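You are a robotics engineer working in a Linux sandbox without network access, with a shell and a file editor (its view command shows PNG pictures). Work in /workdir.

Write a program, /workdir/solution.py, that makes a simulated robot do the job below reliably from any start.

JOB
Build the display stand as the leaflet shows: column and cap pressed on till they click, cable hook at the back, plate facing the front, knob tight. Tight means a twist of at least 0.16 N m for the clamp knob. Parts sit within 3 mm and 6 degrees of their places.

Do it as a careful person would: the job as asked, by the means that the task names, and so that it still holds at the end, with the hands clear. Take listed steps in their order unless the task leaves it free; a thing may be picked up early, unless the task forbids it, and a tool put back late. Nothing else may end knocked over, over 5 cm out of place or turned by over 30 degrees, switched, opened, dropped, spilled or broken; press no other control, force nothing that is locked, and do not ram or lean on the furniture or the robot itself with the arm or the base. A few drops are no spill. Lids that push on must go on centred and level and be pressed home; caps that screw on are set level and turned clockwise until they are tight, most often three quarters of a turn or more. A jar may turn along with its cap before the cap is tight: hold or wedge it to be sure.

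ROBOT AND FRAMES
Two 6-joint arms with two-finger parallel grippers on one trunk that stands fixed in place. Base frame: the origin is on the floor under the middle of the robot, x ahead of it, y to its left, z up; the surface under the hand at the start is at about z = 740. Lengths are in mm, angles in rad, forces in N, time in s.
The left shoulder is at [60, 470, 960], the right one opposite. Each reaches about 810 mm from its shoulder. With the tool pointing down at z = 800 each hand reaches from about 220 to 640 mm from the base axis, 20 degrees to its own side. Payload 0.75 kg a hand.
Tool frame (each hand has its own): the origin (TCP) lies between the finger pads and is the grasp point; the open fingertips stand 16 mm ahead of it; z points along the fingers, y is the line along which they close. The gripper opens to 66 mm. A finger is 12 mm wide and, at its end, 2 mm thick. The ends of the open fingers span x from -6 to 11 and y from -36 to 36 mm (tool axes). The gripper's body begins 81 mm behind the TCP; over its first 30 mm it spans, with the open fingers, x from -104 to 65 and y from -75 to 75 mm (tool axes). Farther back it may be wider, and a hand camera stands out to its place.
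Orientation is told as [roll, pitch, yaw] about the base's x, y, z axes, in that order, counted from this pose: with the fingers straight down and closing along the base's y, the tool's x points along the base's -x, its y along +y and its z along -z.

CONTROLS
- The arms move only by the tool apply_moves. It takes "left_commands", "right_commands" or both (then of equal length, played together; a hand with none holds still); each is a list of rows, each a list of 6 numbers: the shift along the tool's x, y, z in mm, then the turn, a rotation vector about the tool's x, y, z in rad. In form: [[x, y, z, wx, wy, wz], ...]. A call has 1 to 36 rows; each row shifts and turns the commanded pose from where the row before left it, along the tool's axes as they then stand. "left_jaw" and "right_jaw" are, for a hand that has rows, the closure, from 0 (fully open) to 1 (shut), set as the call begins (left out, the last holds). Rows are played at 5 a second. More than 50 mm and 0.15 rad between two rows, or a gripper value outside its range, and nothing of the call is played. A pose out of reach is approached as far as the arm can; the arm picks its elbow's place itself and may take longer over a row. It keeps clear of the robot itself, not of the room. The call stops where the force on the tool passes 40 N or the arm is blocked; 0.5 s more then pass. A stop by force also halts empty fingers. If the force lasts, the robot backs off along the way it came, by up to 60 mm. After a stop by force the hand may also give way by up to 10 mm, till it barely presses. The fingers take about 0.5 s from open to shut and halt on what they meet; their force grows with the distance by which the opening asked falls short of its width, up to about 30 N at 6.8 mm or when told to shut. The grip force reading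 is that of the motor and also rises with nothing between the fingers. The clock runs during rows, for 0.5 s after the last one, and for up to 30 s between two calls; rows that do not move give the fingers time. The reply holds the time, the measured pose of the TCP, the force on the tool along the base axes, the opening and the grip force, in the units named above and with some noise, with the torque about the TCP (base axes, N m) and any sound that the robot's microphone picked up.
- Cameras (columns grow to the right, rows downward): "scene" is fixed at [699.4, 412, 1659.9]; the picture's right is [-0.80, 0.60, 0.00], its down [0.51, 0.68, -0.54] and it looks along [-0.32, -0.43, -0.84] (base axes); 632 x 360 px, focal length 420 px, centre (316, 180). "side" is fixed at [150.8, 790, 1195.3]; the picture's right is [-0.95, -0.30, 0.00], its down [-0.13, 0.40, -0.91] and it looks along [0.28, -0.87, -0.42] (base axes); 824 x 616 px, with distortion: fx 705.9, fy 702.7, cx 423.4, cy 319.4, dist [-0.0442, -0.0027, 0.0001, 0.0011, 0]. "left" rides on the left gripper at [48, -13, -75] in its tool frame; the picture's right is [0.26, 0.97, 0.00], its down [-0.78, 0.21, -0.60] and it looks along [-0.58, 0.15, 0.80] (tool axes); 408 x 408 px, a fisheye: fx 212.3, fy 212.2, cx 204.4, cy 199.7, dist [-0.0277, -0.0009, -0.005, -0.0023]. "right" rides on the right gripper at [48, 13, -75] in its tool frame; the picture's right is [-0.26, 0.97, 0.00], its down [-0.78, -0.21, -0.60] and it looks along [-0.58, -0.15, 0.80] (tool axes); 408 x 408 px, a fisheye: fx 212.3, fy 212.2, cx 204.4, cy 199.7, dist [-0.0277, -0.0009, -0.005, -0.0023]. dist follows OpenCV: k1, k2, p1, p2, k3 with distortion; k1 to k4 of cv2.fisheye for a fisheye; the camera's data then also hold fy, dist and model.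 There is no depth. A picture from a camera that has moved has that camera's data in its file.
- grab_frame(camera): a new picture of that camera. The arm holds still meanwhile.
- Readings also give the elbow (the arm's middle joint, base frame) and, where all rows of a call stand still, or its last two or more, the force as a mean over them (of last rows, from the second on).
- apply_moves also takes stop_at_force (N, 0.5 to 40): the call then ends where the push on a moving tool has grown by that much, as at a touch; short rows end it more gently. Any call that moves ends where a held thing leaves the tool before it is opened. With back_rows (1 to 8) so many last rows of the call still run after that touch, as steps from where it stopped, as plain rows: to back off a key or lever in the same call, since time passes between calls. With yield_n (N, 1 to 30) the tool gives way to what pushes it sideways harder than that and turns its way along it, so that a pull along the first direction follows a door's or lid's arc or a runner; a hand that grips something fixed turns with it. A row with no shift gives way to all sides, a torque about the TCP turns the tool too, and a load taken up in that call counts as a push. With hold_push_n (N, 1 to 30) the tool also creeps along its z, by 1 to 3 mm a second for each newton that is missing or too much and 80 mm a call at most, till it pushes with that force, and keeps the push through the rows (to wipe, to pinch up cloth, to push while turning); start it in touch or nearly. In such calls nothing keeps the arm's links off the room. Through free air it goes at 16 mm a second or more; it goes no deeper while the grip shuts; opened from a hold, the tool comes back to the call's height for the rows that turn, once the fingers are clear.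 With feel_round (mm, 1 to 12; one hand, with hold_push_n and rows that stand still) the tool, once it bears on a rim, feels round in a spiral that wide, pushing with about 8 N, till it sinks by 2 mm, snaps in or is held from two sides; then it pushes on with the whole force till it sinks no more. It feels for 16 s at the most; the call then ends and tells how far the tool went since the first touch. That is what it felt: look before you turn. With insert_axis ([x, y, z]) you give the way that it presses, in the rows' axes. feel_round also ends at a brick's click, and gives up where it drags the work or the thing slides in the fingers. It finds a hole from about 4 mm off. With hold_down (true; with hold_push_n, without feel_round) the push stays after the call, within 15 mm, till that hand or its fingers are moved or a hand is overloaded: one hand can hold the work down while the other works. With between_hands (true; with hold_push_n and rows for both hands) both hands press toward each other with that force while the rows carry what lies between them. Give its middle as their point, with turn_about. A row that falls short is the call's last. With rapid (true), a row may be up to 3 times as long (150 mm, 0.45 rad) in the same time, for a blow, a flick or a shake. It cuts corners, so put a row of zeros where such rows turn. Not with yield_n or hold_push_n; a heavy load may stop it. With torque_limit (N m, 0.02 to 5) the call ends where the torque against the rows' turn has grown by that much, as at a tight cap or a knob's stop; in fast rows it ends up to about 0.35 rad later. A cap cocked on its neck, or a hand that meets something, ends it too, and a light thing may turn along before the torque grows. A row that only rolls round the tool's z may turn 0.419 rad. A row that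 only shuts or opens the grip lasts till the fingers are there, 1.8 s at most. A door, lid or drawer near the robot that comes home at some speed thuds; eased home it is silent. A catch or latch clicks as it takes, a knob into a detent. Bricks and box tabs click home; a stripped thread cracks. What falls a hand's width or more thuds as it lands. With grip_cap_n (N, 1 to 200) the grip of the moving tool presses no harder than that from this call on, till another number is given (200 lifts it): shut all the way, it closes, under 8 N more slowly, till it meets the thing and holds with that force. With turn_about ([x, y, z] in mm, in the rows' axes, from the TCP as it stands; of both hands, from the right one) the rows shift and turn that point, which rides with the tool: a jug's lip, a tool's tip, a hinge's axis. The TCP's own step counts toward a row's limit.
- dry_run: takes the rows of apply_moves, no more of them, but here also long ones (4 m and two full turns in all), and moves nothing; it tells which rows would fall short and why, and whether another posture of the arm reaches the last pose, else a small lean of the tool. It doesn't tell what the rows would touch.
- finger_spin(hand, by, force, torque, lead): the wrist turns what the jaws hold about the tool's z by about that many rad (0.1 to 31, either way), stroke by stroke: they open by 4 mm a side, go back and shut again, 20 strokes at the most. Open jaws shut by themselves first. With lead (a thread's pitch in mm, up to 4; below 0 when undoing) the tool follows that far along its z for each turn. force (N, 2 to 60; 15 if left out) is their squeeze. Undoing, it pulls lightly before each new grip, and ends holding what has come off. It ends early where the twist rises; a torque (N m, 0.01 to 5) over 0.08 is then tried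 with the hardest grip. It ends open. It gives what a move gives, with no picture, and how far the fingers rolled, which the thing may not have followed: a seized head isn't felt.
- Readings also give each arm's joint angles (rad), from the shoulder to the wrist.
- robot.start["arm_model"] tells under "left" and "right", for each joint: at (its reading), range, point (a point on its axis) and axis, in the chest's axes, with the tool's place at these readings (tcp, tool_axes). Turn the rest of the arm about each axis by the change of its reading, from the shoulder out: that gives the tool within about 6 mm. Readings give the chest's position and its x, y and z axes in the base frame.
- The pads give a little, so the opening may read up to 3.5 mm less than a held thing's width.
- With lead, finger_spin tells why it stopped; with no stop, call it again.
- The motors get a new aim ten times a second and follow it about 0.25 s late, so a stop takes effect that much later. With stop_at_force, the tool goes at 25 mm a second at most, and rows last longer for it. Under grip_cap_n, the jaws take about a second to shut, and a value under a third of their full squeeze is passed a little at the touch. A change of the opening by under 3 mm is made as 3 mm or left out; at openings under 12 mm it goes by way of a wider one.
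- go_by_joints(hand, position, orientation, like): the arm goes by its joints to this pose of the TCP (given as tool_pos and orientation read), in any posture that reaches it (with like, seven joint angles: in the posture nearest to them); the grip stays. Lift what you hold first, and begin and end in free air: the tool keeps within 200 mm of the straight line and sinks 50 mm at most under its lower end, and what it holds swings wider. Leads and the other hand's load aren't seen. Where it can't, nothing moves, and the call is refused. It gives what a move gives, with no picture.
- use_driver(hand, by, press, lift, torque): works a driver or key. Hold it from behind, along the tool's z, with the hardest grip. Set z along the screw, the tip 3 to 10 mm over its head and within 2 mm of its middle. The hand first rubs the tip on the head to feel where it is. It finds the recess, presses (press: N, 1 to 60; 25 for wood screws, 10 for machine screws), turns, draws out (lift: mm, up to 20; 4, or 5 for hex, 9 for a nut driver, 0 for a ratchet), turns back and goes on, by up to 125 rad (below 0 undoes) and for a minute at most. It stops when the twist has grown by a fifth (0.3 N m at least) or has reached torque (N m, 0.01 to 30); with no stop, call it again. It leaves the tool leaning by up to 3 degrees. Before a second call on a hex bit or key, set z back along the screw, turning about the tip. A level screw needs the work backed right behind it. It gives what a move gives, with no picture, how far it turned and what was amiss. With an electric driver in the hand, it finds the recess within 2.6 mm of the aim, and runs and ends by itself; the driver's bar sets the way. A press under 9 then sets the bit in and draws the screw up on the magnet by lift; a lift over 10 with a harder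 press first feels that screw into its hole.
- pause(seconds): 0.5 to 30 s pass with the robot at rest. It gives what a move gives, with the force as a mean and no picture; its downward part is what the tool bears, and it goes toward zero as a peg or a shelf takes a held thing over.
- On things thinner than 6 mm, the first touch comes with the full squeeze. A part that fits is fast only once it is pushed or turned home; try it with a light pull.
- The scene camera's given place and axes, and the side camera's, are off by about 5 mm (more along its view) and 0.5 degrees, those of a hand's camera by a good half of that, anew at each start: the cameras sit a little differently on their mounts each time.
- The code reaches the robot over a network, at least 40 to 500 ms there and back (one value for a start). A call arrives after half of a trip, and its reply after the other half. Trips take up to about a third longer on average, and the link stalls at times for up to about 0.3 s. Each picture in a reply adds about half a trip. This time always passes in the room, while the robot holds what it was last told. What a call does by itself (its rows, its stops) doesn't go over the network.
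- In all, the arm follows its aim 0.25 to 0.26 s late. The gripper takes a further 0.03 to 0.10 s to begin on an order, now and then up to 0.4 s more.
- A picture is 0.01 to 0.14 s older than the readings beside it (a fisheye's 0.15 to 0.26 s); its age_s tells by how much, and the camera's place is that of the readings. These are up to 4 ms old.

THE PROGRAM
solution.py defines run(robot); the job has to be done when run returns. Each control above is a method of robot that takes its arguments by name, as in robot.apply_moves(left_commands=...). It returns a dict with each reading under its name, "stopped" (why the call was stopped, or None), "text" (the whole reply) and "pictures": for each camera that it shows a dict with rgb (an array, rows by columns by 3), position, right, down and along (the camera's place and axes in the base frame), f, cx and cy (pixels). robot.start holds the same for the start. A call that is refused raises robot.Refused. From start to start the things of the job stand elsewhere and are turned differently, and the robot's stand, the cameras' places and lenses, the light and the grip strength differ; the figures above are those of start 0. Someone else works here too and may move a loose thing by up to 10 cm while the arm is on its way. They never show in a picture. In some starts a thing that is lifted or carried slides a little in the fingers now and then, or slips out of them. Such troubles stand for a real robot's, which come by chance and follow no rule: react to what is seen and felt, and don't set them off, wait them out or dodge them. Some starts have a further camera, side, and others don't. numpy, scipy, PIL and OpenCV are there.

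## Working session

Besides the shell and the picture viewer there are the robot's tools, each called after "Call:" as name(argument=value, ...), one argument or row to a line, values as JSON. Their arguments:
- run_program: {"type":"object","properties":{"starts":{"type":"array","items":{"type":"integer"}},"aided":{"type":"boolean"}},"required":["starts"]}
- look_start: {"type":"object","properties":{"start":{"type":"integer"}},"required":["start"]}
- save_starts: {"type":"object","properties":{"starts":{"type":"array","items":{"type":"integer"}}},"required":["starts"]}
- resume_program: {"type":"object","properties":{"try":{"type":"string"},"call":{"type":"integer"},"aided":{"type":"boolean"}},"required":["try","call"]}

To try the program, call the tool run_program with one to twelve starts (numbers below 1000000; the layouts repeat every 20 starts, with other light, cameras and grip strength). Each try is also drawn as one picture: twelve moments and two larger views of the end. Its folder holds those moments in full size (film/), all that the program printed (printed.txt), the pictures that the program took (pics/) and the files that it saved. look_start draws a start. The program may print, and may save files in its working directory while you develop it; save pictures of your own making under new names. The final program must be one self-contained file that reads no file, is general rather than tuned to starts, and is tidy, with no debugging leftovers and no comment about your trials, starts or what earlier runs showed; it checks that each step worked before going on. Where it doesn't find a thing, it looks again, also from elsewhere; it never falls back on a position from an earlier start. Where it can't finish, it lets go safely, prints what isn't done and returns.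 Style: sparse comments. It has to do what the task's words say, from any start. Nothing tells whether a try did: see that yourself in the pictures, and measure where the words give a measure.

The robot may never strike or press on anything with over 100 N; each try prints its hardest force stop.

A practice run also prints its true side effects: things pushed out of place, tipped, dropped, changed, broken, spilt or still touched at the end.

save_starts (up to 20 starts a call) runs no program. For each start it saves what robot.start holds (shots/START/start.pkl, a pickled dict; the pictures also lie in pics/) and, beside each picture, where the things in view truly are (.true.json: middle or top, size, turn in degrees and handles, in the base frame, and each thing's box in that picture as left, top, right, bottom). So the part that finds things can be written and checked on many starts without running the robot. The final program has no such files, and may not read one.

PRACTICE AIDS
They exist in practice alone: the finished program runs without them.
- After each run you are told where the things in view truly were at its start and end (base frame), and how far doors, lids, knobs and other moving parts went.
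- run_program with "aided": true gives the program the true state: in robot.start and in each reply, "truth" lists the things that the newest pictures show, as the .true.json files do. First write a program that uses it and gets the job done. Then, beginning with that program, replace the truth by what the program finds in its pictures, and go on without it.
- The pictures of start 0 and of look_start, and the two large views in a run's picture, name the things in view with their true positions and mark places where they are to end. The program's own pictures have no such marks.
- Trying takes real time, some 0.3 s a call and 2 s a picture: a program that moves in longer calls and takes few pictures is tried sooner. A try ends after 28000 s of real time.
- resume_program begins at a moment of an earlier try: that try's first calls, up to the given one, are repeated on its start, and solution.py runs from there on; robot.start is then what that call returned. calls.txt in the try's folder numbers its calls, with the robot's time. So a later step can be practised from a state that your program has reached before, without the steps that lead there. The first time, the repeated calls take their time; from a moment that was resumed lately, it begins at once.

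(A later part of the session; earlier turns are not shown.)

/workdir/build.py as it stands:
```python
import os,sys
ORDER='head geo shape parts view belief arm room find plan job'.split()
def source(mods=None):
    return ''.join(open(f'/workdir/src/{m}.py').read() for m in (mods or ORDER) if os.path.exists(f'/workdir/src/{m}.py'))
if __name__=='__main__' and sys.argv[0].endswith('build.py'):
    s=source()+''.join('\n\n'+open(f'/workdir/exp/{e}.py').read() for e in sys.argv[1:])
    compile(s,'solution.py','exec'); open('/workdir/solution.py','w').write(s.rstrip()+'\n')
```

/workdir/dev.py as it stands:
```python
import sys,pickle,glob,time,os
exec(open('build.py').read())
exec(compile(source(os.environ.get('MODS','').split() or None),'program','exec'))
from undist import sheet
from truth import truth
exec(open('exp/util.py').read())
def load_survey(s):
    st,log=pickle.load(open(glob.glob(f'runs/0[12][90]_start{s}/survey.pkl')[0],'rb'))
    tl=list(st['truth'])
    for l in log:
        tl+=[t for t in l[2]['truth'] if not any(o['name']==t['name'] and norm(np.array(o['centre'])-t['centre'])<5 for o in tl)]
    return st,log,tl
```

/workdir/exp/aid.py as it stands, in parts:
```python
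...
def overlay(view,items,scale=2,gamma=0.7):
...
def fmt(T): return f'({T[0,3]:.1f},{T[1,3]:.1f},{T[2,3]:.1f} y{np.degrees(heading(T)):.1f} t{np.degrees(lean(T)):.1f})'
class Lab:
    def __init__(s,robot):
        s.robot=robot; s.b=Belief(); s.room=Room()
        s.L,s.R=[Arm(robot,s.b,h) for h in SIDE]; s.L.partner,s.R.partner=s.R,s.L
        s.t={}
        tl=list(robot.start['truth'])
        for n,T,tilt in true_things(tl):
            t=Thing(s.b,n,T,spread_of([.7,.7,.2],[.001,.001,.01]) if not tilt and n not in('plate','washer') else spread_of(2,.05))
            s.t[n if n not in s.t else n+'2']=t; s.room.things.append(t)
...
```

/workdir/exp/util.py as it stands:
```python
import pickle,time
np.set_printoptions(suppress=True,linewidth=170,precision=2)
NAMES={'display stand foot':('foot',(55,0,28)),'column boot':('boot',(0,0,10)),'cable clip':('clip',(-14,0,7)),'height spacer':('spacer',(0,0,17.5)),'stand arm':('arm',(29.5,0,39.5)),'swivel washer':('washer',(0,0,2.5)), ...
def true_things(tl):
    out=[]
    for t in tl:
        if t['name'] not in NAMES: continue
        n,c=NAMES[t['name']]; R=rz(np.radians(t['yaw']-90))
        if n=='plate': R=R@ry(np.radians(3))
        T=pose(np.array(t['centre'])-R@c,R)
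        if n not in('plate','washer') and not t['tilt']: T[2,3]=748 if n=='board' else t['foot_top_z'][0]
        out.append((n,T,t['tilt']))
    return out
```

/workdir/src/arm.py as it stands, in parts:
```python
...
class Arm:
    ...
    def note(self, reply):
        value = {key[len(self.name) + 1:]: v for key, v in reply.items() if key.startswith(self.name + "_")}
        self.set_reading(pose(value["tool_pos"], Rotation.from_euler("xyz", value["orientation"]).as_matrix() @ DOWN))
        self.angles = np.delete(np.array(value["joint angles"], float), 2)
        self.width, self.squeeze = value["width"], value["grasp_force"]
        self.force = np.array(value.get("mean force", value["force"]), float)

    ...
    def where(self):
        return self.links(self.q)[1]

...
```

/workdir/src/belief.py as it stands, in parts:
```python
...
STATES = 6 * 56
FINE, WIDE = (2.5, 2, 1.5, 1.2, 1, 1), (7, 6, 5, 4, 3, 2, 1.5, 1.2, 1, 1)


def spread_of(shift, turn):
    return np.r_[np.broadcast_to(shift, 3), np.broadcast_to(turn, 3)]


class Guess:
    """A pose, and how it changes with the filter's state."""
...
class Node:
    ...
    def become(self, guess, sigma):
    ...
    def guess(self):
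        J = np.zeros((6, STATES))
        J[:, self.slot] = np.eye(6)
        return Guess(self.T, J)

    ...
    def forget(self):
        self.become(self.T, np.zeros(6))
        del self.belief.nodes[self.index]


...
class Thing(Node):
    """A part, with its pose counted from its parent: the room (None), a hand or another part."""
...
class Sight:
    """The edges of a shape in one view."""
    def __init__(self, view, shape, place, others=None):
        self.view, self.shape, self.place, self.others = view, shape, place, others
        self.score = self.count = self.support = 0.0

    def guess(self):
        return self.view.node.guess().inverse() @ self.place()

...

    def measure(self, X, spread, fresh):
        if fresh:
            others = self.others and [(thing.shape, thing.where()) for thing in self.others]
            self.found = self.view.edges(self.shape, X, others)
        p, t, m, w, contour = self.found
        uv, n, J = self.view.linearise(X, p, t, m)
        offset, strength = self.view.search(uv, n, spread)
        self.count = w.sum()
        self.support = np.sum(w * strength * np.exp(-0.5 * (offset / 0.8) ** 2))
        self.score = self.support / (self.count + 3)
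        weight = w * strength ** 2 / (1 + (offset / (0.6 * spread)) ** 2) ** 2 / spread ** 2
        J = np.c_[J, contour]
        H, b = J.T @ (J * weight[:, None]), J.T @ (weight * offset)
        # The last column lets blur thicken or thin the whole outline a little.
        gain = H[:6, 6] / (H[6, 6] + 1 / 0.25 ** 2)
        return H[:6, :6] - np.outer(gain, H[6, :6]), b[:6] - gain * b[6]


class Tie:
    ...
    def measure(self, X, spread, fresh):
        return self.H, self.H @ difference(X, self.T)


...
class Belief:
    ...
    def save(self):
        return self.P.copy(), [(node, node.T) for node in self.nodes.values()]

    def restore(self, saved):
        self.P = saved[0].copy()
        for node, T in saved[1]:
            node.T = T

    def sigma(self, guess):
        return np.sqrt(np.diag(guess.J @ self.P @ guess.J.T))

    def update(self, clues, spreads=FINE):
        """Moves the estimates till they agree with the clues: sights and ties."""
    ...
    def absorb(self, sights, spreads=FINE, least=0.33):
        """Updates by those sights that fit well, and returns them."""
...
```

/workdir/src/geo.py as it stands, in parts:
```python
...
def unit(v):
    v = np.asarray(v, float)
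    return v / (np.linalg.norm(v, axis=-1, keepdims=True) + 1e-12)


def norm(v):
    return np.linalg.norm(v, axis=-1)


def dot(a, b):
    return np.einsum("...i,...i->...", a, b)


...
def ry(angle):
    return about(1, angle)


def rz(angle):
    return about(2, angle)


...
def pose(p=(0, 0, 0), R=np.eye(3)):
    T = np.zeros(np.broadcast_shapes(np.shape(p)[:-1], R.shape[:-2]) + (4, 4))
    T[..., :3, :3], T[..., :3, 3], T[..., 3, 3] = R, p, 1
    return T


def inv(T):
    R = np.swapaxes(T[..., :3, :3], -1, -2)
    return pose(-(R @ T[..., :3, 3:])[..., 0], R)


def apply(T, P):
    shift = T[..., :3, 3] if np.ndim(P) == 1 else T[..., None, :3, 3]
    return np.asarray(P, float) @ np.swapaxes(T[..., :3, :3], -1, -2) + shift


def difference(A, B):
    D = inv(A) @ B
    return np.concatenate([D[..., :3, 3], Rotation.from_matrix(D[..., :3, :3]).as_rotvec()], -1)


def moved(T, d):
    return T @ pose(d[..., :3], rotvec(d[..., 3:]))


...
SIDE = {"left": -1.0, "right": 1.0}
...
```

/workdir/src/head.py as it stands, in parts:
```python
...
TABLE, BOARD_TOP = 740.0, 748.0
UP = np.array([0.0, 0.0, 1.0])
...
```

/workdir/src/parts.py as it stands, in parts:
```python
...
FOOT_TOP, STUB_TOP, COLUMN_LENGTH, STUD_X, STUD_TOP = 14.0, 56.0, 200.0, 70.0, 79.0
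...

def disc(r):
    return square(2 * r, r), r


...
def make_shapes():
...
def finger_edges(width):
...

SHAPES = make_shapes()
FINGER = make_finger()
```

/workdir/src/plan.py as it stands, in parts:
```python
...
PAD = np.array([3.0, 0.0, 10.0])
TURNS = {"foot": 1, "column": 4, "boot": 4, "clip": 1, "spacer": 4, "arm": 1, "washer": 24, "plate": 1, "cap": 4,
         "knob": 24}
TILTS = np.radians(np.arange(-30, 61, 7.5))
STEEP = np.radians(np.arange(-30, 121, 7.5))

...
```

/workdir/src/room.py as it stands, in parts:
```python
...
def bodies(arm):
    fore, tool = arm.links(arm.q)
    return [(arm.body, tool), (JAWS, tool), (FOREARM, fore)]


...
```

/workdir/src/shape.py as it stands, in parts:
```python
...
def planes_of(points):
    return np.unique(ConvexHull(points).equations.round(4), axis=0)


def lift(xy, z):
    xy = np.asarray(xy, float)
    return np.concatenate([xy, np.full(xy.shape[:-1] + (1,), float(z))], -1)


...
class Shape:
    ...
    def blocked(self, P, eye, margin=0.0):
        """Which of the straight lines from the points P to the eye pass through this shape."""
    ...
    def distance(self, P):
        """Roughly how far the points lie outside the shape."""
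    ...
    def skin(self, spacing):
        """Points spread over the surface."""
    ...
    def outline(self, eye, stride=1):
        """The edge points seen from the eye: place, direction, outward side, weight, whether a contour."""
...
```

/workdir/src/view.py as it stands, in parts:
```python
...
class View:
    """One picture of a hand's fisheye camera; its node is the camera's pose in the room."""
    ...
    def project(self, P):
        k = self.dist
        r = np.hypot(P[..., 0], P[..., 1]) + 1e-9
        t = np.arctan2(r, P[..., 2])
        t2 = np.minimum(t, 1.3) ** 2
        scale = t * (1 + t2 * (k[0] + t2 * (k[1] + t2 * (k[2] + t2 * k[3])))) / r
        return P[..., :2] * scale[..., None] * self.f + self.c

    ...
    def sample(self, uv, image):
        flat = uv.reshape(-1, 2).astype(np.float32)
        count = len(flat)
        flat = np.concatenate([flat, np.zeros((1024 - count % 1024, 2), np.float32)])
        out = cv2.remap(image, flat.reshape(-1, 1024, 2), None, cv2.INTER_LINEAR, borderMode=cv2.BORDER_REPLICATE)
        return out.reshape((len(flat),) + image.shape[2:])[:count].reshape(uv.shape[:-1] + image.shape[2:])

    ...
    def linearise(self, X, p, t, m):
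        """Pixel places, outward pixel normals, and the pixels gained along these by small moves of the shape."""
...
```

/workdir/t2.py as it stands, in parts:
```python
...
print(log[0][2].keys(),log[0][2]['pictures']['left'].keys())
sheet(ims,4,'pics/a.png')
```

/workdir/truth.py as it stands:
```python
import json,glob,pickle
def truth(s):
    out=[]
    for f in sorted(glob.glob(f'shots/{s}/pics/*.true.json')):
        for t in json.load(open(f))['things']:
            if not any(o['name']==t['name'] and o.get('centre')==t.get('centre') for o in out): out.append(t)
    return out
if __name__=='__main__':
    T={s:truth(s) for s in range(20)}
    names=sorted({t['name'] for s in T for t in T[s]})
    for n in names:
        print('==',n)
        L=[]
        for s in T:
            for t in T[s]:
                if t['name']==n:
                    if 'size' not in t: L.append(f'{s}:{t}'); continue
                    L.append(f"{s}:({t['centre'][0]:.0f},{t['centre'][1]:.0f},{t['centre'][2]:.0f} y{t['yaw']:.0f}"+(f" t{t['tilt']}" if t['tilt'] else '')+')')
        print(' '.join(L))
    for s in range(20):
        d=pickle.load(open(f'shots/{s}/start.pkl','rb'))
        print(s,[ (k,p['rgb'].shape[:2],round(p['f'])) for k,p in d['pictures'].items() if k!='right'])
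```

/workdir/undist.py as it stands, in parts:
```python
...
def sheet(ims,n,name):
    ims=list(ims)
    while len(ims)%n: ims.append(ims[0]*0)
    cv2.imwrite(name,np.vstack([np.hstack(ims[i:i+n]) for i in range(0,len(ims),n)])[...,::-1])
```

```bash
cd /workdir && python3 - <<'EOF'
import re
s=open('src/belief.py').read()
s=s.replace('''FINE, WIDE = (2.5, 2, 1.5, 1.2, 1, 1), (7, 6, 5, 4, 3, 2, 1.5, 1.2, 1, 1)
''','''# How far from its expected place an edge is sought in each round of a fit, in pixels; at 0, hints are followed.
FINE, WIDE, HINTED = (2.5, 2, 1.5, 1.2, 1, 1), (6, 5, 4, 3, 2, 1.5, 1, 1), (0, 0, 3, 2.5, 2, 1.5, 1, 1)
''')
s=s.replace('''        self.score = self.count = self.support = 0.0

''','''        self.score = self.count = self.support = 0.0
        self.hint = None

''')
s=s.replace('''    def measure(self, X, spread, fresh):
        if fresh:
            others''','''    def measure(self, X, spread, fresh):
        if not spread:
            H = np.diag(spread_of(1, 1e4)) * (self.hint is not None)
            return H, H @ difference(X, X if self.hint is None else self.hint)
        if fresh:
            others''')
s=s.replace('''    def sigma(self, guess):
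        return np.sqrt(np.diag(guess.J @ self.P @ guess.J.T))
''','''    def covariance(self, guess):
        return guess.J @ self.P @ guess.J.T

    def sigma(self, guess):
        return np.sqrt(np.diag(self.covariance(guess)))
''')
open('src/belief.py','w').write(s)
s=open('src/plan.py').read()
i=s.index('TURNS = {'); j=s.index('TILTS =')
turns=s[i:j]; s=s[:i]+s[j:]
open('src/plan.py','w').write(s)
s=open('src/parts.py').read()
s=s.replace('''

def disc(r):''','''# In how many turns about its upright axis a part looks the same
'''+turns+'''

def disc(r):''',1)
s=s.replace('''SHAPES = make_shapes()
''','''def inner_middle(shape):
    points = shape.centre + shape.half * np.random.default_rng(0).uniform(-1, 1, (20000, 3))
    return points[shape.distance(points) < 0].mean(0)


def ways_to_lie(kind):
    """The poses in which a part can lie on level ground, with its middle over the origin; the upright one first."""
    planes, middle = planes_of(SHAPES[kind].points), MIDDLES[kind]
    found = {}
    for plane in planes[np.argsort(planes[:, 2])]:
        down, height = plane[:3], -plane @ np.r_[middle, 1]
        R = Rotation.align_vectors([-UP], [down])[0].as_matrix()
        around = middle + (rz(np.arange(8) * np.pi / 4) @ [2, 0, -height]) @ R
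        if (around @ planes[:, :3].T + planes[:, 3]).max() < 0.02:
            key = tuple(down.round(1) + 0.0) if TURNS[kind] == 1 else round(down[2], 1)
            found.setdefault(key, pose(height * UP, R) @ pose(-middle))
    return [T for T in found.values() if T[2, 2] > -0.9 or kind not in REVERSIBLE]


SHAPES = make_shapes()
MIDDLES = {kind: inner_middle(shape) for kind, shape in SHAPES.items()}
RESTS = {kind: ways_to_lie(kind) for kind in TURNS}
''')
s=s.replace('''         "knob": 24}
''','''         "knob": 24}
REVERSIBLE = ("clip", "spacer", "washer")
''')
open('src/parts.py','w').write(s)
EOF
cat > t1.py <<'EOF'
exec(open('dev.py').read())
for k in RESTS: print(k,MIDDLES[k],[(T[2,:3].round(2).tolist(),round(apply(T,MIDDLES[k])[2],1)) for T in RESTS[k]])
EOF
python3 t1.py; sed -n 1,12p src/parts.py; python3 - <<'EOF'
import sys; sys.path.insert(0,'/workdir')
import os; os.chdir('/workdir')
from truth import truth
for t in truth(0):
    if t['name'] in('mounting plate','swivel washer'): print(t)
EOF
```

```text
foot [57.82  0.72  8.67] [([0.0, 0.0, 1.0], np.float64(8.7)), ([1.0, 0.0, 0.0], np.float64(92.7)), ([0.22, 0.98, 0.0], np.float64(89.1)), ([0.22, -0.98, 0.0], np.float64(87.7)), ([-1.0, 0.0, 0.0], np.float64(87.2)), ([0.88, 0.0, -0.47], np.float64(84.4)), ([-0.3, 0.0, -0.95], np.float64(31.4))]
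column [ 0.1   0.08 99.19] [([0.0, 0.0, 1.0], np.float64(99.2)), ([1.0, 0.0, 0.0], np.float64(18.1)), ([-0.0, 0.0, -1.0], np.float64(100.8))]
boot [0.23 0.36 8.39] [([0.0, 0.0, 1.0], np.float64(8.4)), ([0.97, 0.0, -0.24], np.float64(25.5)), ([-0.0, 0.0, -1.0], np.float64(11.4))]
clip [-2.1  -0.18  6.88] [([0.0, 0.0, 1.0], np.float64(6.9)), ([0.0, -1.0, 0.0], np.float64(23.7)), ([0.0, 1.0, 0.0], np.float64(23.3)), ([-1.0, 0.0, 0.0], np.float64(25.6))]
spacer [ 0.26  0.08 17.4 ] [([0.0, 0.0, 1.0], np.float64(17.4)), ([1.0, 0.0, 0.0], np.float64(22.8))]
arm [31.83  0.19 17.8 ] [([0.0, 0.0, 1.0], np.float64(17.8)), ([1.0, 0.0, 0.0], np.float64(56.3)), ([-0.22, 0.98, -0.0], np.float64(21.5)), ([-0.22, -0.98, -0.0], np.float64(21.1)), ([0.44, 0.0, -0.9], np.float64(39.6))]
washer [ 0.02 -0.01  2.48] [([0.0, 0.0, 1.0], np.float64(2.5)), ([0.98, -0.2, -0.0], np.float64(12.7))]
plate [31.94 -0.85 13.64] [([0.49, 0.0, 0.87], np.float64(34.0)), ([-1.0, 0.0, 0.0], np.float64(16.3)), ([0.56, -0.83, 0.0], np.float64(31.4)), ([0.56, 0.83, 0.0], np.float64(30.0)), ([0.5, 0.0, -0.87], np.float64(33.1))]
cap [ 0.17  0.05 10.03] [([0.0, 0.0, 1.0], np.float64(10.0)), ([0.0, -1.0, 0.0], np.float64(18.5)), ([-0.0, 0.0, -1.0], np.float64(8.0))]
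knob [ 0.03 -0.01 10.06] [([0.0, 0.0, 1.0], np.float64(10.1)), ([0.83, 0.56, -0.0], np.float64(15.4)), ([-0.0, 0.0, -1.0], np.float64(6.9))]
# The parts, in mm: each has its origin at the bottom of its bore or stub, and x toward the stand's front

FOOT_TOP, STUB_TOP, COLUMN_LENGTH, STUD_X, STUD_TOP = 14.0, 56.0, 200.0, 70.0, 79.0
PLATE_PEG, WASHER_PEG = np.array([-90.0, 190.0]), np.array([-90.0, 285.0])
# In how many turns about its upright axis a part looks the same
TURNS = {"foot": 1, "column": 4, "boot": 4, "clip": 1, "spacer": 4, "arm": 1, "washer": 24, "plate": 1, "cap": 4,
         "knob": 24}
REVERSIBLE = ("clip", "spacer", "washer")


def disc(r):
    return square(2 * r, r), r
{'name': 'swivel washer', 'centre': [535.0, -325.0, 758.0], 'size': [26.0, 26.0, 5.0], 'yaw': -90.0, 'tilt': 0, 'foot_top_z': [756.0, 761.0]}
{'name': 'mounting plate', 'centre': [512.0, -230.0, 799.0], 'size': [92.0, 61.0, 92.0], 'yaw': -90.0, 'tilt': 3, 'foot_top_z': [751.0, 846.0], 'box': [-4, 136, 44, 175]}
```

```bash
cd /workdir && cat > src/find.py <<'EOF'
# Finding things by their colours and outlines

TINT = {"board": "light", "foot": "dark", "boot": "dark", "cap": "dark", "arm": "dark", "spacer": "grey",
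        "column": "pale", "clip": "red", "knob": "red", "plate": "blue", "washer": "gold"}
BAND = 12.0
ON_PEG = {"plate": pose([0, 0, 38.7], ry(0.055)), "washer": pose(8 * UP)}
LYING_LOOSE = spread_of([5, 5, 4], [0.1, 0.1, 0.08])
RANDOM = np.random.default_rng(0)


def soft(x):
    return 0.5 + 0.5 * np.tanh(x / 2)


def tint_maps(image):
    """How far each pixel has each tint, judged against the green mat."""
    r, g, b = np.moveaxis(cv2.GaussianBlur(image, (0, 0), 0.8) + 4, -1, 0)
    ratios = np.log(np.stack([r / g, b / g, (r + g + b) / 3], -1))
    mat = ratios[(ratios[..., 0] < -0.16) & (ratios[..., 1] < -0.08) & (ratios[..., 2] > 4)]
    warm, cold, bright = np.moveaxis(ratios - (np.median(mat, 0) if len(mat) > 1500 else [-0.28, -0.22, 4.75]), -1, 0)
    maps = {"green": soft((0.17 - warm) / 0.04) * soft((0.15 - cold) / 0.04),
            "red": soft((warm - 0.68) / 0.06) * soft((cold + 0.35) / 0.06),
            "blue": soft((cold - 0.2) / 0.03) * soft((cold - warm + 0.1) / 0.04),
            "gold": soft((-0.25 - cold) / 0.06) * soft((warm - 0.4) / 0.04) * soft((0.8 - warm) / 0.06)}
    plain = np.clip(1 - sum(maps.values()), 0, 1)
    for name, share in (("dark", -bright), ("grey", 0.3 - bright), ("pale", bright + 0.3), ("light", bright - 0.1)):
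        maps[name] = plain * soft(share / 0.09)
    return maps


def edge_field(image):
    """The strength of the edges from 0 to 1, as a vector at twice the angle of their normals."""
    smooth = cv2.GaussianBlur(image, (0, 0), 0.7)
    gy, gx = np.gradient(smooth, axis=(0, 1))
    field = cv2.GaussianBlur(np.stack([(gx * gx - gy * gy).mean(-1), 2 * (gx * gy).mean(-1)], -1), (0, 0), 0.7)
    return field / (norm(field) + (2.5 + 0.06 * smooth.mean(-1)) ** 2)[..., None]


class Scan:
    """A view prepared for searching, with the gripper and the given things blanked out."""

    def __init__(self, view, known=()):
        self.view = view
        height, width = view.rgb.shape[:2]
        uv = np.stack(np.meshgrid(np.arange(1.5, width, 4), np.arange(1.5, height, 4)), -1)
        hidden = view.hidden(900 * view.rays(uv.reshape(-1, 2)), [(t.shape, t.where()) for t in known])
        hidden = cv2.resize(hidden.reshape(uv.shape[:2]).astype(np.float32), (width, height))
        self.clear = hidden < 0.15
        self.tints, self.field = tint_maps(view.image), edge_field(view.image) * self.clear[..., None]

    def maps(self, kind):
        own = self.tints[TINT[kind]]
        other = {"board": self.tints["green"], "column": self.tints["dark"]}.get(kind, 1 - own)
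        return np.dstack([self.field, np.where(self.clear, own, 0.5), np.where(self.clear, other, 0.6)]).astype(np.float32)

    def seeds(self, kind):
        """Directions from the camera toward patches of the tint by which a kind of thing is known."""
        size = (36 if kind == "column" else 2 * SHAPES[kind].half[:2].min()) * self.view.f[0] / (self.view.node.T[2, 3] - TABLE)
        patch = cv2.GaussianBlur(self.tints[TINT[kind].replace("pale", "dark")] * self.clear, (0, 0), max(0.33 * size, 2))
        v, u = np.nonzero((patch > 0.12) & (patch == ndimage.maximum_filter(patch, int(0.5 * size) + 3)))
        return self.view.rays(np.c_[u, v][np.argsort(-patch[v, u])]) @ self.view.node.T[:3, :3].T


def thinned(points, count):
    return points[np.linspace(0, len(points) - 1, min(count, len(points))).astype(int)]


class Pattern:
    """How a kind of thing looks at about the pose X in the camera's frame: edges, and spots in and around it."""

    def __init__(self, view, maps, kind, X):
        self.view, self.maps = view, maps
        shape, eye = SHAPES[kind], inv(X)[:3, 3]
        p, t, m, weight, contour = shape.outline(eye, max(1, len(shape.axis) // 220))
        n = view.linearise(X, p, t, m)[1]
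        self.normals = np.c_[n[:, 0] ** 2 - n[:, 1] ** 2, 2 * n[:, 0] * n[:, 1]] * (weight / weight.sum())[:, None]
        inside = SPOTS[kind][~shape.blocked(SPOTS[kind] + 1.5 * unit(eye - SPOTS[kind]), eye)]
        around = (p + 3 * norm(eye - p)[:, None] / view.f[0] * m)[contour]
        around = around[~shape.blocked(around + 700 * unit(around - eye), eye)]
        if kind == "column":
            inside, around = inside[inside[:, 2] > BAND + 2], inside[inside[:, 2] < BAND - 1]
        if kind == "board":
            inside = apply(np.diag([0.96, 0.98, 0, 1]), p)
        self.points = np.r_[p, inside, around]
        self.ends = len(p), len(p) + len(inside)

    def rate(self, X):
        """For each of the poses X, how well the edges, the colours inside and those around agree, from 0 to 1."""
        seen = self.view.sample(self.view.project(apply(X, self.points)), self.maps)
        edges, inside, around = np.split(seen, self.ends, axis=1)
        colours = [part.sum(1) / max(part.shape[1], 1) for part in (inside[..., 2], around[..., 3])]
        return np.stack([dot(edges[..., :2], self.normals).clip(0, None).sum(1), *colours], -1)

    def merit(self, X):
        return self.rate(X) @ [0.5, 0.3, 0.2]

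    def improve(self, X, covariance, count=500, rounds=9):
        """The best pose near X, found by drawing ever closer samples."""
        mean, spread, stiffness = np.zeros(6), covariance, np.linalg.inv(covariance)
        for _ in range(rounds):
            d = mean + RANDOM.normal(size=(count, 6)) @ np.linalg.cholesky(spread).T
            best = d[np.argsort(0.002 * dot(d @ stiffness, d) - self.merit(moved(X, d)))[:count // 14]]
            mean, spread = best.mean(0), 0.75 * np.cov(best.T) + 0.25 * spread
        return moved(X, mean)


def surface_spots(kind):
    points = SHAPES[kind].skin(4 if kind != "board" else 100)
    points = RANDOM.permutation(points[np.abs(SHAPES[kind].distance(points)) < 0.3])
    return np.r_[points[:130], points[points[:, 2] < BAND][:50 * (kind == "column")]]


SPOTS = {kind: surface_spots(kind) for kind in SHAPES}


def scout(sight, kind, scan, count=500):
    """Gives a sight the pose that a wide search finds as its hint."""
    guess = sight.guess()
    covariance = sight.view.node.belief.covariance(guess) + np.diag(spread_of(0.3, 0.003) ** 2)
    sight.hint = Pattern(sight.view, scan.maps(kind), kind, guess.T).improve(guess.T, covariance, count)


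def usual_rests(kind):
    return [ON_PEG[kind]] if kind in ON_PEG else RESTS[kind][:1 + (kind == "column")]


class Scene(Room):
    """What is known of the things on the table."""

    def __init__(self, belief):
        super().__init__()
        self.belief = belief
        self.board = Thing(belief, "board", pose([470, -60, BOARD_TOP], rz(np.pi)), spread_of([70, 70, 0.3], [0.001, 0.001, 0.06]))
        self.things.append(self.board)

    def parts(self, kind):
        return [t for t in self.things if t.kind == kind]

    def sight(self, view, thing):
        return Sight(view, thing.shape, thing.place, [t for t in self.things if t is not thing])

    def lose(self, thing):
        self.things.remove(thing)
        thing.forget()

    def ground(self, p):
        on_board = self.board.shape.distance(apply(inv(self.board.T), lift(p[..., :2], BOARD_TOP - 4))) < 0
        return np.where(on_board, BOARD_TOP, TABLE)

    def on_table(self, p):
        x, y, _ = apply(inv(self.board.T), p)
        return -290 < x < 190 and abs(y) < 560 and (x > -175 or abs(y) > 230)

    def anchor(self, view):
        """Ties a view to the board, however far off its camera is read."""
        sight = Sight(view, self.board.shape, self.board.place, [])
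        if self.belief.absorb([sight], WIDE, 0.6):
            return True
        scout(sight, "board", Scan(view), 1500)
        return bool(self.belief.absorb([sight], HINTED, 0.55))

    def guesses(self, scan, kind, rests):
        """Rough poses in which a kind of thing may be lying in a view, with their merits."""
        view, maps, shape = scan.view, scan.maps(kind), SHAPES[kind]
        eye, to_camera = view.node.T[:3, 3], inv(view.node.T)
        marks = [(0, 0, BAND / 2), (0, 0, COLUMN_LENGTH - 5)] if kind == "column" else [MIDDLES[kind]]
        shifts = np.linspace(-1, 1, 9) * (14 if shape.reach < 50 or kind == "column" else 24)
        shifts = pose(lift(list(itertools.product(shifts, shifts)), 0))
        rays = [r for r in scan.seeds(kind) if r[2] < -0.4 and any(
            self.on_table(eye + r * (z - eye[2]) / r[2]) for z in (TABLE + 20, TABLE + 2 * shape.half[2]))]
        found = []
        for ray, rest, mark in itertools.product(rays[:8], rests, marks):
            upright = abs(rest[2, 2]) > 0.99
            offset = apply(rest, mark)
            spot = eye + ray * (BOARD_TOP + offset[2] - eye[2]) / ray[2]
            spot = eye + ray * (self.ground(spot) + offset[2] - eye[2]) / ray[2]
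            if not self.on_table(spot) or (kind == "column" and not upright and mark[2] > BAND):
                continue
            period = 2 * np.pi / (TURNS[kind] if upright else 1)
            radius = norm(apply(rest, shape.points - mark) - rest[:3, 3] * 1.0)[:].max() if not upright else norm((shape.points - mark)[:, :2]).max()
            best = []
            for yaw in np.linspace(0, period, int(period * min(radius, 110) / 8) + 1, endpoint=False):
                T = pose(spot, rz(yaw)) @ pose(-offset) @ rest
                merit = Pattern(view, maps, kind, to_camera @ T).merit(to_camera @ shifts @ T)
                best.append((merit.max(), shifts[merit.argmax()] @ T))
            found.append(max(best, key=lambda b: b[0]))
        return sorted(found, key=lambda b: -b[0])

    def try_out(self, kind, T, scan, scans):
        """Adds a thing near the pose T and fits it to all the views. Returns it, and how well it fits."""
        about_middle = Guess(pose(apply(T, MIDDLES[kind])))
        thing = Thing(self.belief, kind, about_middle, LYING_LOOSE * spread_of(1, min(1, 60 / SHAPES[kind].reach)))
        thing.become(thing.guess() @ (inv(about_middle.T) @ T), np.zeros(6))
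        sights = [self.sight(s.view, thing) for s in scans]
        scout(sights[scans.index(scan)], kind, scan)
        self.belief.update(sights, HINTED)
        self.things.append(thing)
        X = [inv(s.view.node.T) @ thing.T for s in scans]
        colours = [Pattern(s.view, s.maps(kind), kind, x).rate(x[None])[0] for s, x in zip(scans, X)]
        weight = np.array([s.count for s in sights]) + 1e-3
        edges = sum(s.support for s in sights) / (weight.sum() + 10)
        return thing, edges, np.average(colours, 0, weight)

    def find(self, kinds, views, rests=usual_rests):
        """Looks in the views for one thing of each of the listed kinds, and adds those that it finds."""
        scans = [Scan(view, self.things[1:]) for view in views]
        candidates = []
        for kind in dict.fromkeys(kinds):
            rough = [(merit, T, scan) for scan in scans for merit, T in self.guesses(scan, kind, rests(kind))]
            tried = []
            for merit, T, scan in sorted(rough, key=lambda r: -r[0]):
                middle = apply(T, MIDDLES[kind])
                if len(tried) > 1 + kinds.count(kind) or any(norm(middle - m) < 15 for m in tried):
                    continue
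                tried.append(middle)
                saved = self.belief.save()
                thing, edges, colours = self.try_out(kind, T, scan, scans)
                candidates.append((edges * colours[1], kind, thing.T, scan, merit, edges, colours))
                self.lose(thing)
                self.belief.restore(saved)
        return candidates
EOF
cat > t6.py <<'EOF'
import os; os.environ['OPENBLAS_NUM_THREADS']='1'
exec(open('dev.py').read()); cv2.setNumThreads(1)
def prep(s):
    st,log,tl=load_survey(s)
    class Rb: start=st
    b=Belief(); A={h:Arm(Rb,b,h) for h in SIDE}; sc=Scene(b)
    for h,a in A.items():
        v=View(st['pictures'][h],a.mount,pose(),a.width); b.update([Sight(v,finger_edges(a.width),lambda:Guess(pose()))],WIDE)
    V=[];ok=[]
    for i in (2,3,4,5,6,0,7,8,9,10,11,1):
        h,m,g=log[i]
        for a in A.values(): a.note(m)
        v=A[h].view(g['pictures'][h]); v.screens=bodies(A['left' if h=='right' else 'right']); ok.append(sc.anchor(v)); V.append(v)
    return sc,V,ok,true_things(tl)
if __name__=='__main__':
  for s in map(int,sys.argv[1:]):
    t0=time.time(); sc,V,ok,TT=prep(s)
    T=[T for n,T,_ in TT if n=='board'][0]
    print(s,''.join(str(int(o)) for o in ok),difference(T,sc.board.T)*spread_of(1,57.3),round(time.time()-t0,1),flush=True)
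EOF
python3 t6.py 20 21 22 23 24 25 26 27 28 29 > /tmp/a.txt & python3 t6.py 30 31 32 33 34 35 36 37 38 39; wait; cat /tmp/a.txt
```

```text
30 111111111111 [-0.32 -1.18  0.01  0.   -0.    0.04] 2.5
31 111111111111 [ 0.01  4.24  0.01 -0.02 -0.01  0.02] 3.0
32 111111111111 [ 1.22  5.14  0.    0.    0.01 -0.8 ] 2.3
33 111111111111 [-6.51 -1.4   0.01  0.    0.   -0.14] 3.7
34 111111111111 [ 3.48 -0.16 -0.02 -0.01  0.    0.12] 2.8
35 111111111000 [ -8.7  -10.07   0.03   0.02  -0.     1.03] 6.7
36 101110111111 [-10.12  15.61   0.01  -0.     0.    -2.1 ] 5.0
37 111111111111 [-1.07  0.22 -0.02 -0.02 -0.   -0.03] 2.8
38 111111111111 [ 0.49 -1.52  0.01 -0.01  0.    0.38] 2.8
39 111111111111 [ 1.18  2.98 -0.01 -0.01  0.01 -0.06] 4.0
20 111111111111 [ 2.7   3.   -0.   -0.01 -0.   -0.42] 3.1
21 111111111111 [ 4.17  1.4  -0.01 -0.   -0.    0.02] 5.2
22 111111111111 [ 6.09  2.8  -0.01 -0.    0.   -0.37] 2.3
23 111111111111 [-1.6  -2.51 -0.    0.    0.    0.43] 2.5
24 111111111111 [ 3.67 -0.96 -0.01 -0.   -0.    0.12] 2.6
25 111111111111 [ 0.35 -0.73 -0.    0.    0.    0.09] 4.5
26 111000111010 [12.   36.26 -0.02 -0.01  0.    1.65] 12.8
27 111111111111 [-2.92 -5.49 -0.03  0.    0.01  0.95] 4.5
28 111111111111 [-0.95 -0.06 -0.01 -0.    0.01  0.04] 3.1
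29 110001111011 [-5.87 33.13 -0.04  0.    0.01 -1.61] 10.8
```

```bash
cd /workdir && cat > t7.py <<'EOF'
exec(open('t6.py').read().replace("if __name__=='__main__'","if 0")); exec(open('exp/aid.py').read().split('class Lab')[0])
ims=[]
old=Scene.anchor
def anchor(self,view):
    r=old(self,view); s=Sight(view,self.board.shape,self.board.place,[]); s.measure(s.guess().T,1,True)
    im=overlay(view,[(self.board.shape,s.guess().T,[])],1); cv2.putText(im,f'{r} {s.score:.2f} {s.count:.0f}',(5,20),0,0.6,(255,255,0),2); ims.append(im); return r
Scene.anchor=anchor
out=[]
for s,idx in ((26,(0,1,2,3)),(29,(0,1,2,3)),(35,(6,7,8,9))):
    ims.clear(); prep(s); out+=[ims[i] for i in idx]
sheet(out,4,'pics/a.png')
EOF
python3 t7.py
```

```text
(no output)
```

View /workdir/pics/a.png

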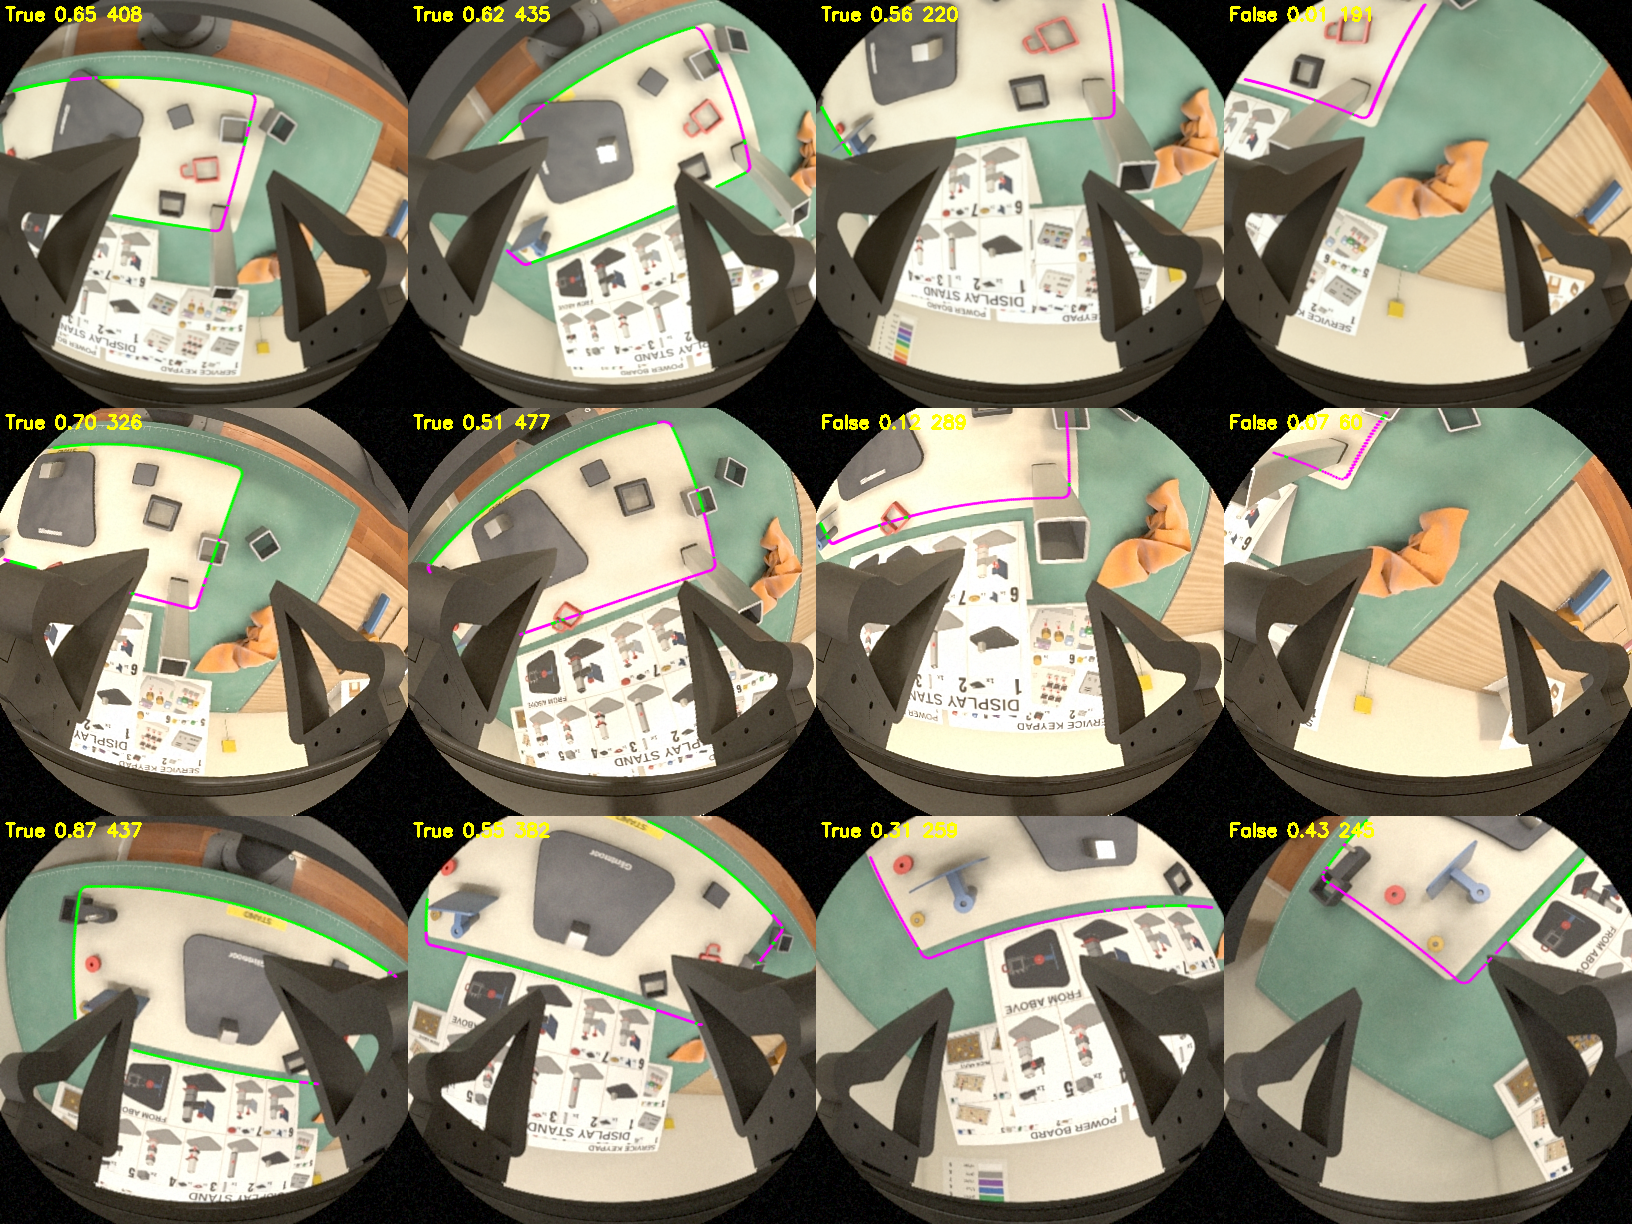

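```bash
cd /workdir && python3 - <<'EOF'
s=open('src/find.py').read()
s=s.replace('''            inside = apply(np.diag([0.96, 0.98, 0, 1]), p)
''','''            out, depth = unit(m * [1, 1, 0]), np.resize([4, 8, 14, 22], (len(p), 1))
            inside, around = p - depth * out, p + 0.8 * depth * out
''')
s=s.replace('''def scout(sight, kind, scan, count=500):
    """Gives a sight the pose that a wide search finds as its hint."""
    guess = sight.guess()
    covariance = sight.view.node.belief.covariance(guess) + np.diag(spread_of(0.3, 0.003) ** 2)
    sight.hint = Pattern(sight.view, scan.maps(kind), kind, guess.T).improve(guess.T, covariance, count)
''','''def scout(sight, kind, scan, tries=1):
    """Gives a sight the pose that a wide search finds as its hint."""
    guess, maps = sight.guess(), scan.maps(kind)
    covariance = 2 * sight.view.node.belief.covariance(guess) + np.diag(spread_of(0.3, 0.003) ** 2)
    pattern = Pattern(sight.view, maps, kind, guess.T)
    found = np.array([pattern.improve(guess.T, covariance) for _ in range(tries)])
    sight.hint = found[pattern.merit(found).argmax()]
''')
s=s.replace('''        if self.belief.absorb([sight], WIDE, 0.6):
            return True
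        scout(sight, "board", Scan(view), 1500)
        return bool(self.belief.absorb([sight], HINTED, 0.55))
''','''        scout(sight, "board", Scan(view), 1 + 4 * (self.belief.sigma(sight.guess())[3:].max() > 0.015))
        return bool(self.belief.absorb([sight], HINTED, 0.6))
''')
s=s.replace("def improve(self, X, covariance, count=500, rounds=9):","def improve(self, X, covariance, count=400, rounds=12):")
open('src/find.py','w').write(s)
EOF
python3 t6.py 20 21 22 23 24 25 26 27 28 29 > /tmp/a.txt & python3 t6.py 30 31 32 33 34 35 36 37 38 39; wait; cat /tmp/a.txt
```

```text
30 111111111111 [-0.32 -1.18  0.01  0.   -0.    0.03] 14.5
31 111111111111 [ 0.02  4.22  0.01 -0.02 -0.01  0.02] 11.1
32 111111111111 [ 1.22  5.15  0.    0.    0.01 -0.8 ] 8.3
33 111111111111 [-6.51 -1.4   0.01  0.    0.   -0.14] 14.8
34 111111111111 [ 2.9  -0.3  -0.02 -0.01  0.    0.17] 13.1
35 111111111111 [-3.38 -3.4  -0.01 -0.01 -0.    0.5 ] 8.6
36 111111111111 [ 5.74  0.48  0.01 -0.01  0.   -0.09] 9.7
37 111111111111 [-1.07  0.18 -0.02 -0.02 -0.   -0.03] 10.8
38 111111111111 [ 0.49 -1.53  0.01 -0.01  0.    0.38] 9.1
39 111011111111 [ 0.96  3.02 -0.01 -0.01  0.01 -0.09] 9.3
20 111111111111 [ 2.7   3.   -0.   -0.01 -0.   -0.42] 13.4
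21 011111111111 [ 4.8   1.09 -0.01  0.    0.   -0.05] 15.5
22 110001111111 [-9.85 23.89  0.01 -0.01  0.   -2.91] 14.2
23 111111111111 [-1.61 -2.51 -0.    0.    0.    0.43] 12.9
24 111111111111 [ 3.67 -0.96 -0.01 -0.   -0.    0.12] 9.0
25 111111111111 [ 0.34 -0.73 -0.    0.    0.    0.09] 10.2
26 111111111111 [-1.69 -1.16 -0.02 -0.01  0.01  0.68] 9.6
27 100000111111 [-25.81  30.99  -0.02  -0.01   0.01  -2.74] 11.8
28 111111111111 [-0.95 -0.07 -0.01 -0.    0.01  0.04] 8.9
29 011111111111 [ 8.19 -1.04 -0.05  0.01  0.01  0.36] 10.3
```

```bash
cd /workdir && sed -i 's/^for s,idx in .*$/for s,idx in ((22,(0,1,2,3)),(27,(0,1)),(21,(0,)),(29,(0,))):/' t7.py && cat >> t7.py <<'EOF'
sc,V,ok,TT=prep(22); S=Scan(V[0]); t=S.tints
out+=[(255*np.dstack([t['light'],t['green'],t['dark']])*S.clear[...,None]).astype(np.uint8),(255*np.dstack([t['red'],t['gold'],t['blue']])).astype(np.uint8),(255*np.dstack([norm(S.field)]*3)).astype(np.uint8),(255*np.dstack([t['grey'],t['pale'],t['grey']])).astype(np.uint8)]
sheet(out,4,'pics/a.png')
EOF
python3 t7.py
```

```text
(no output)
```

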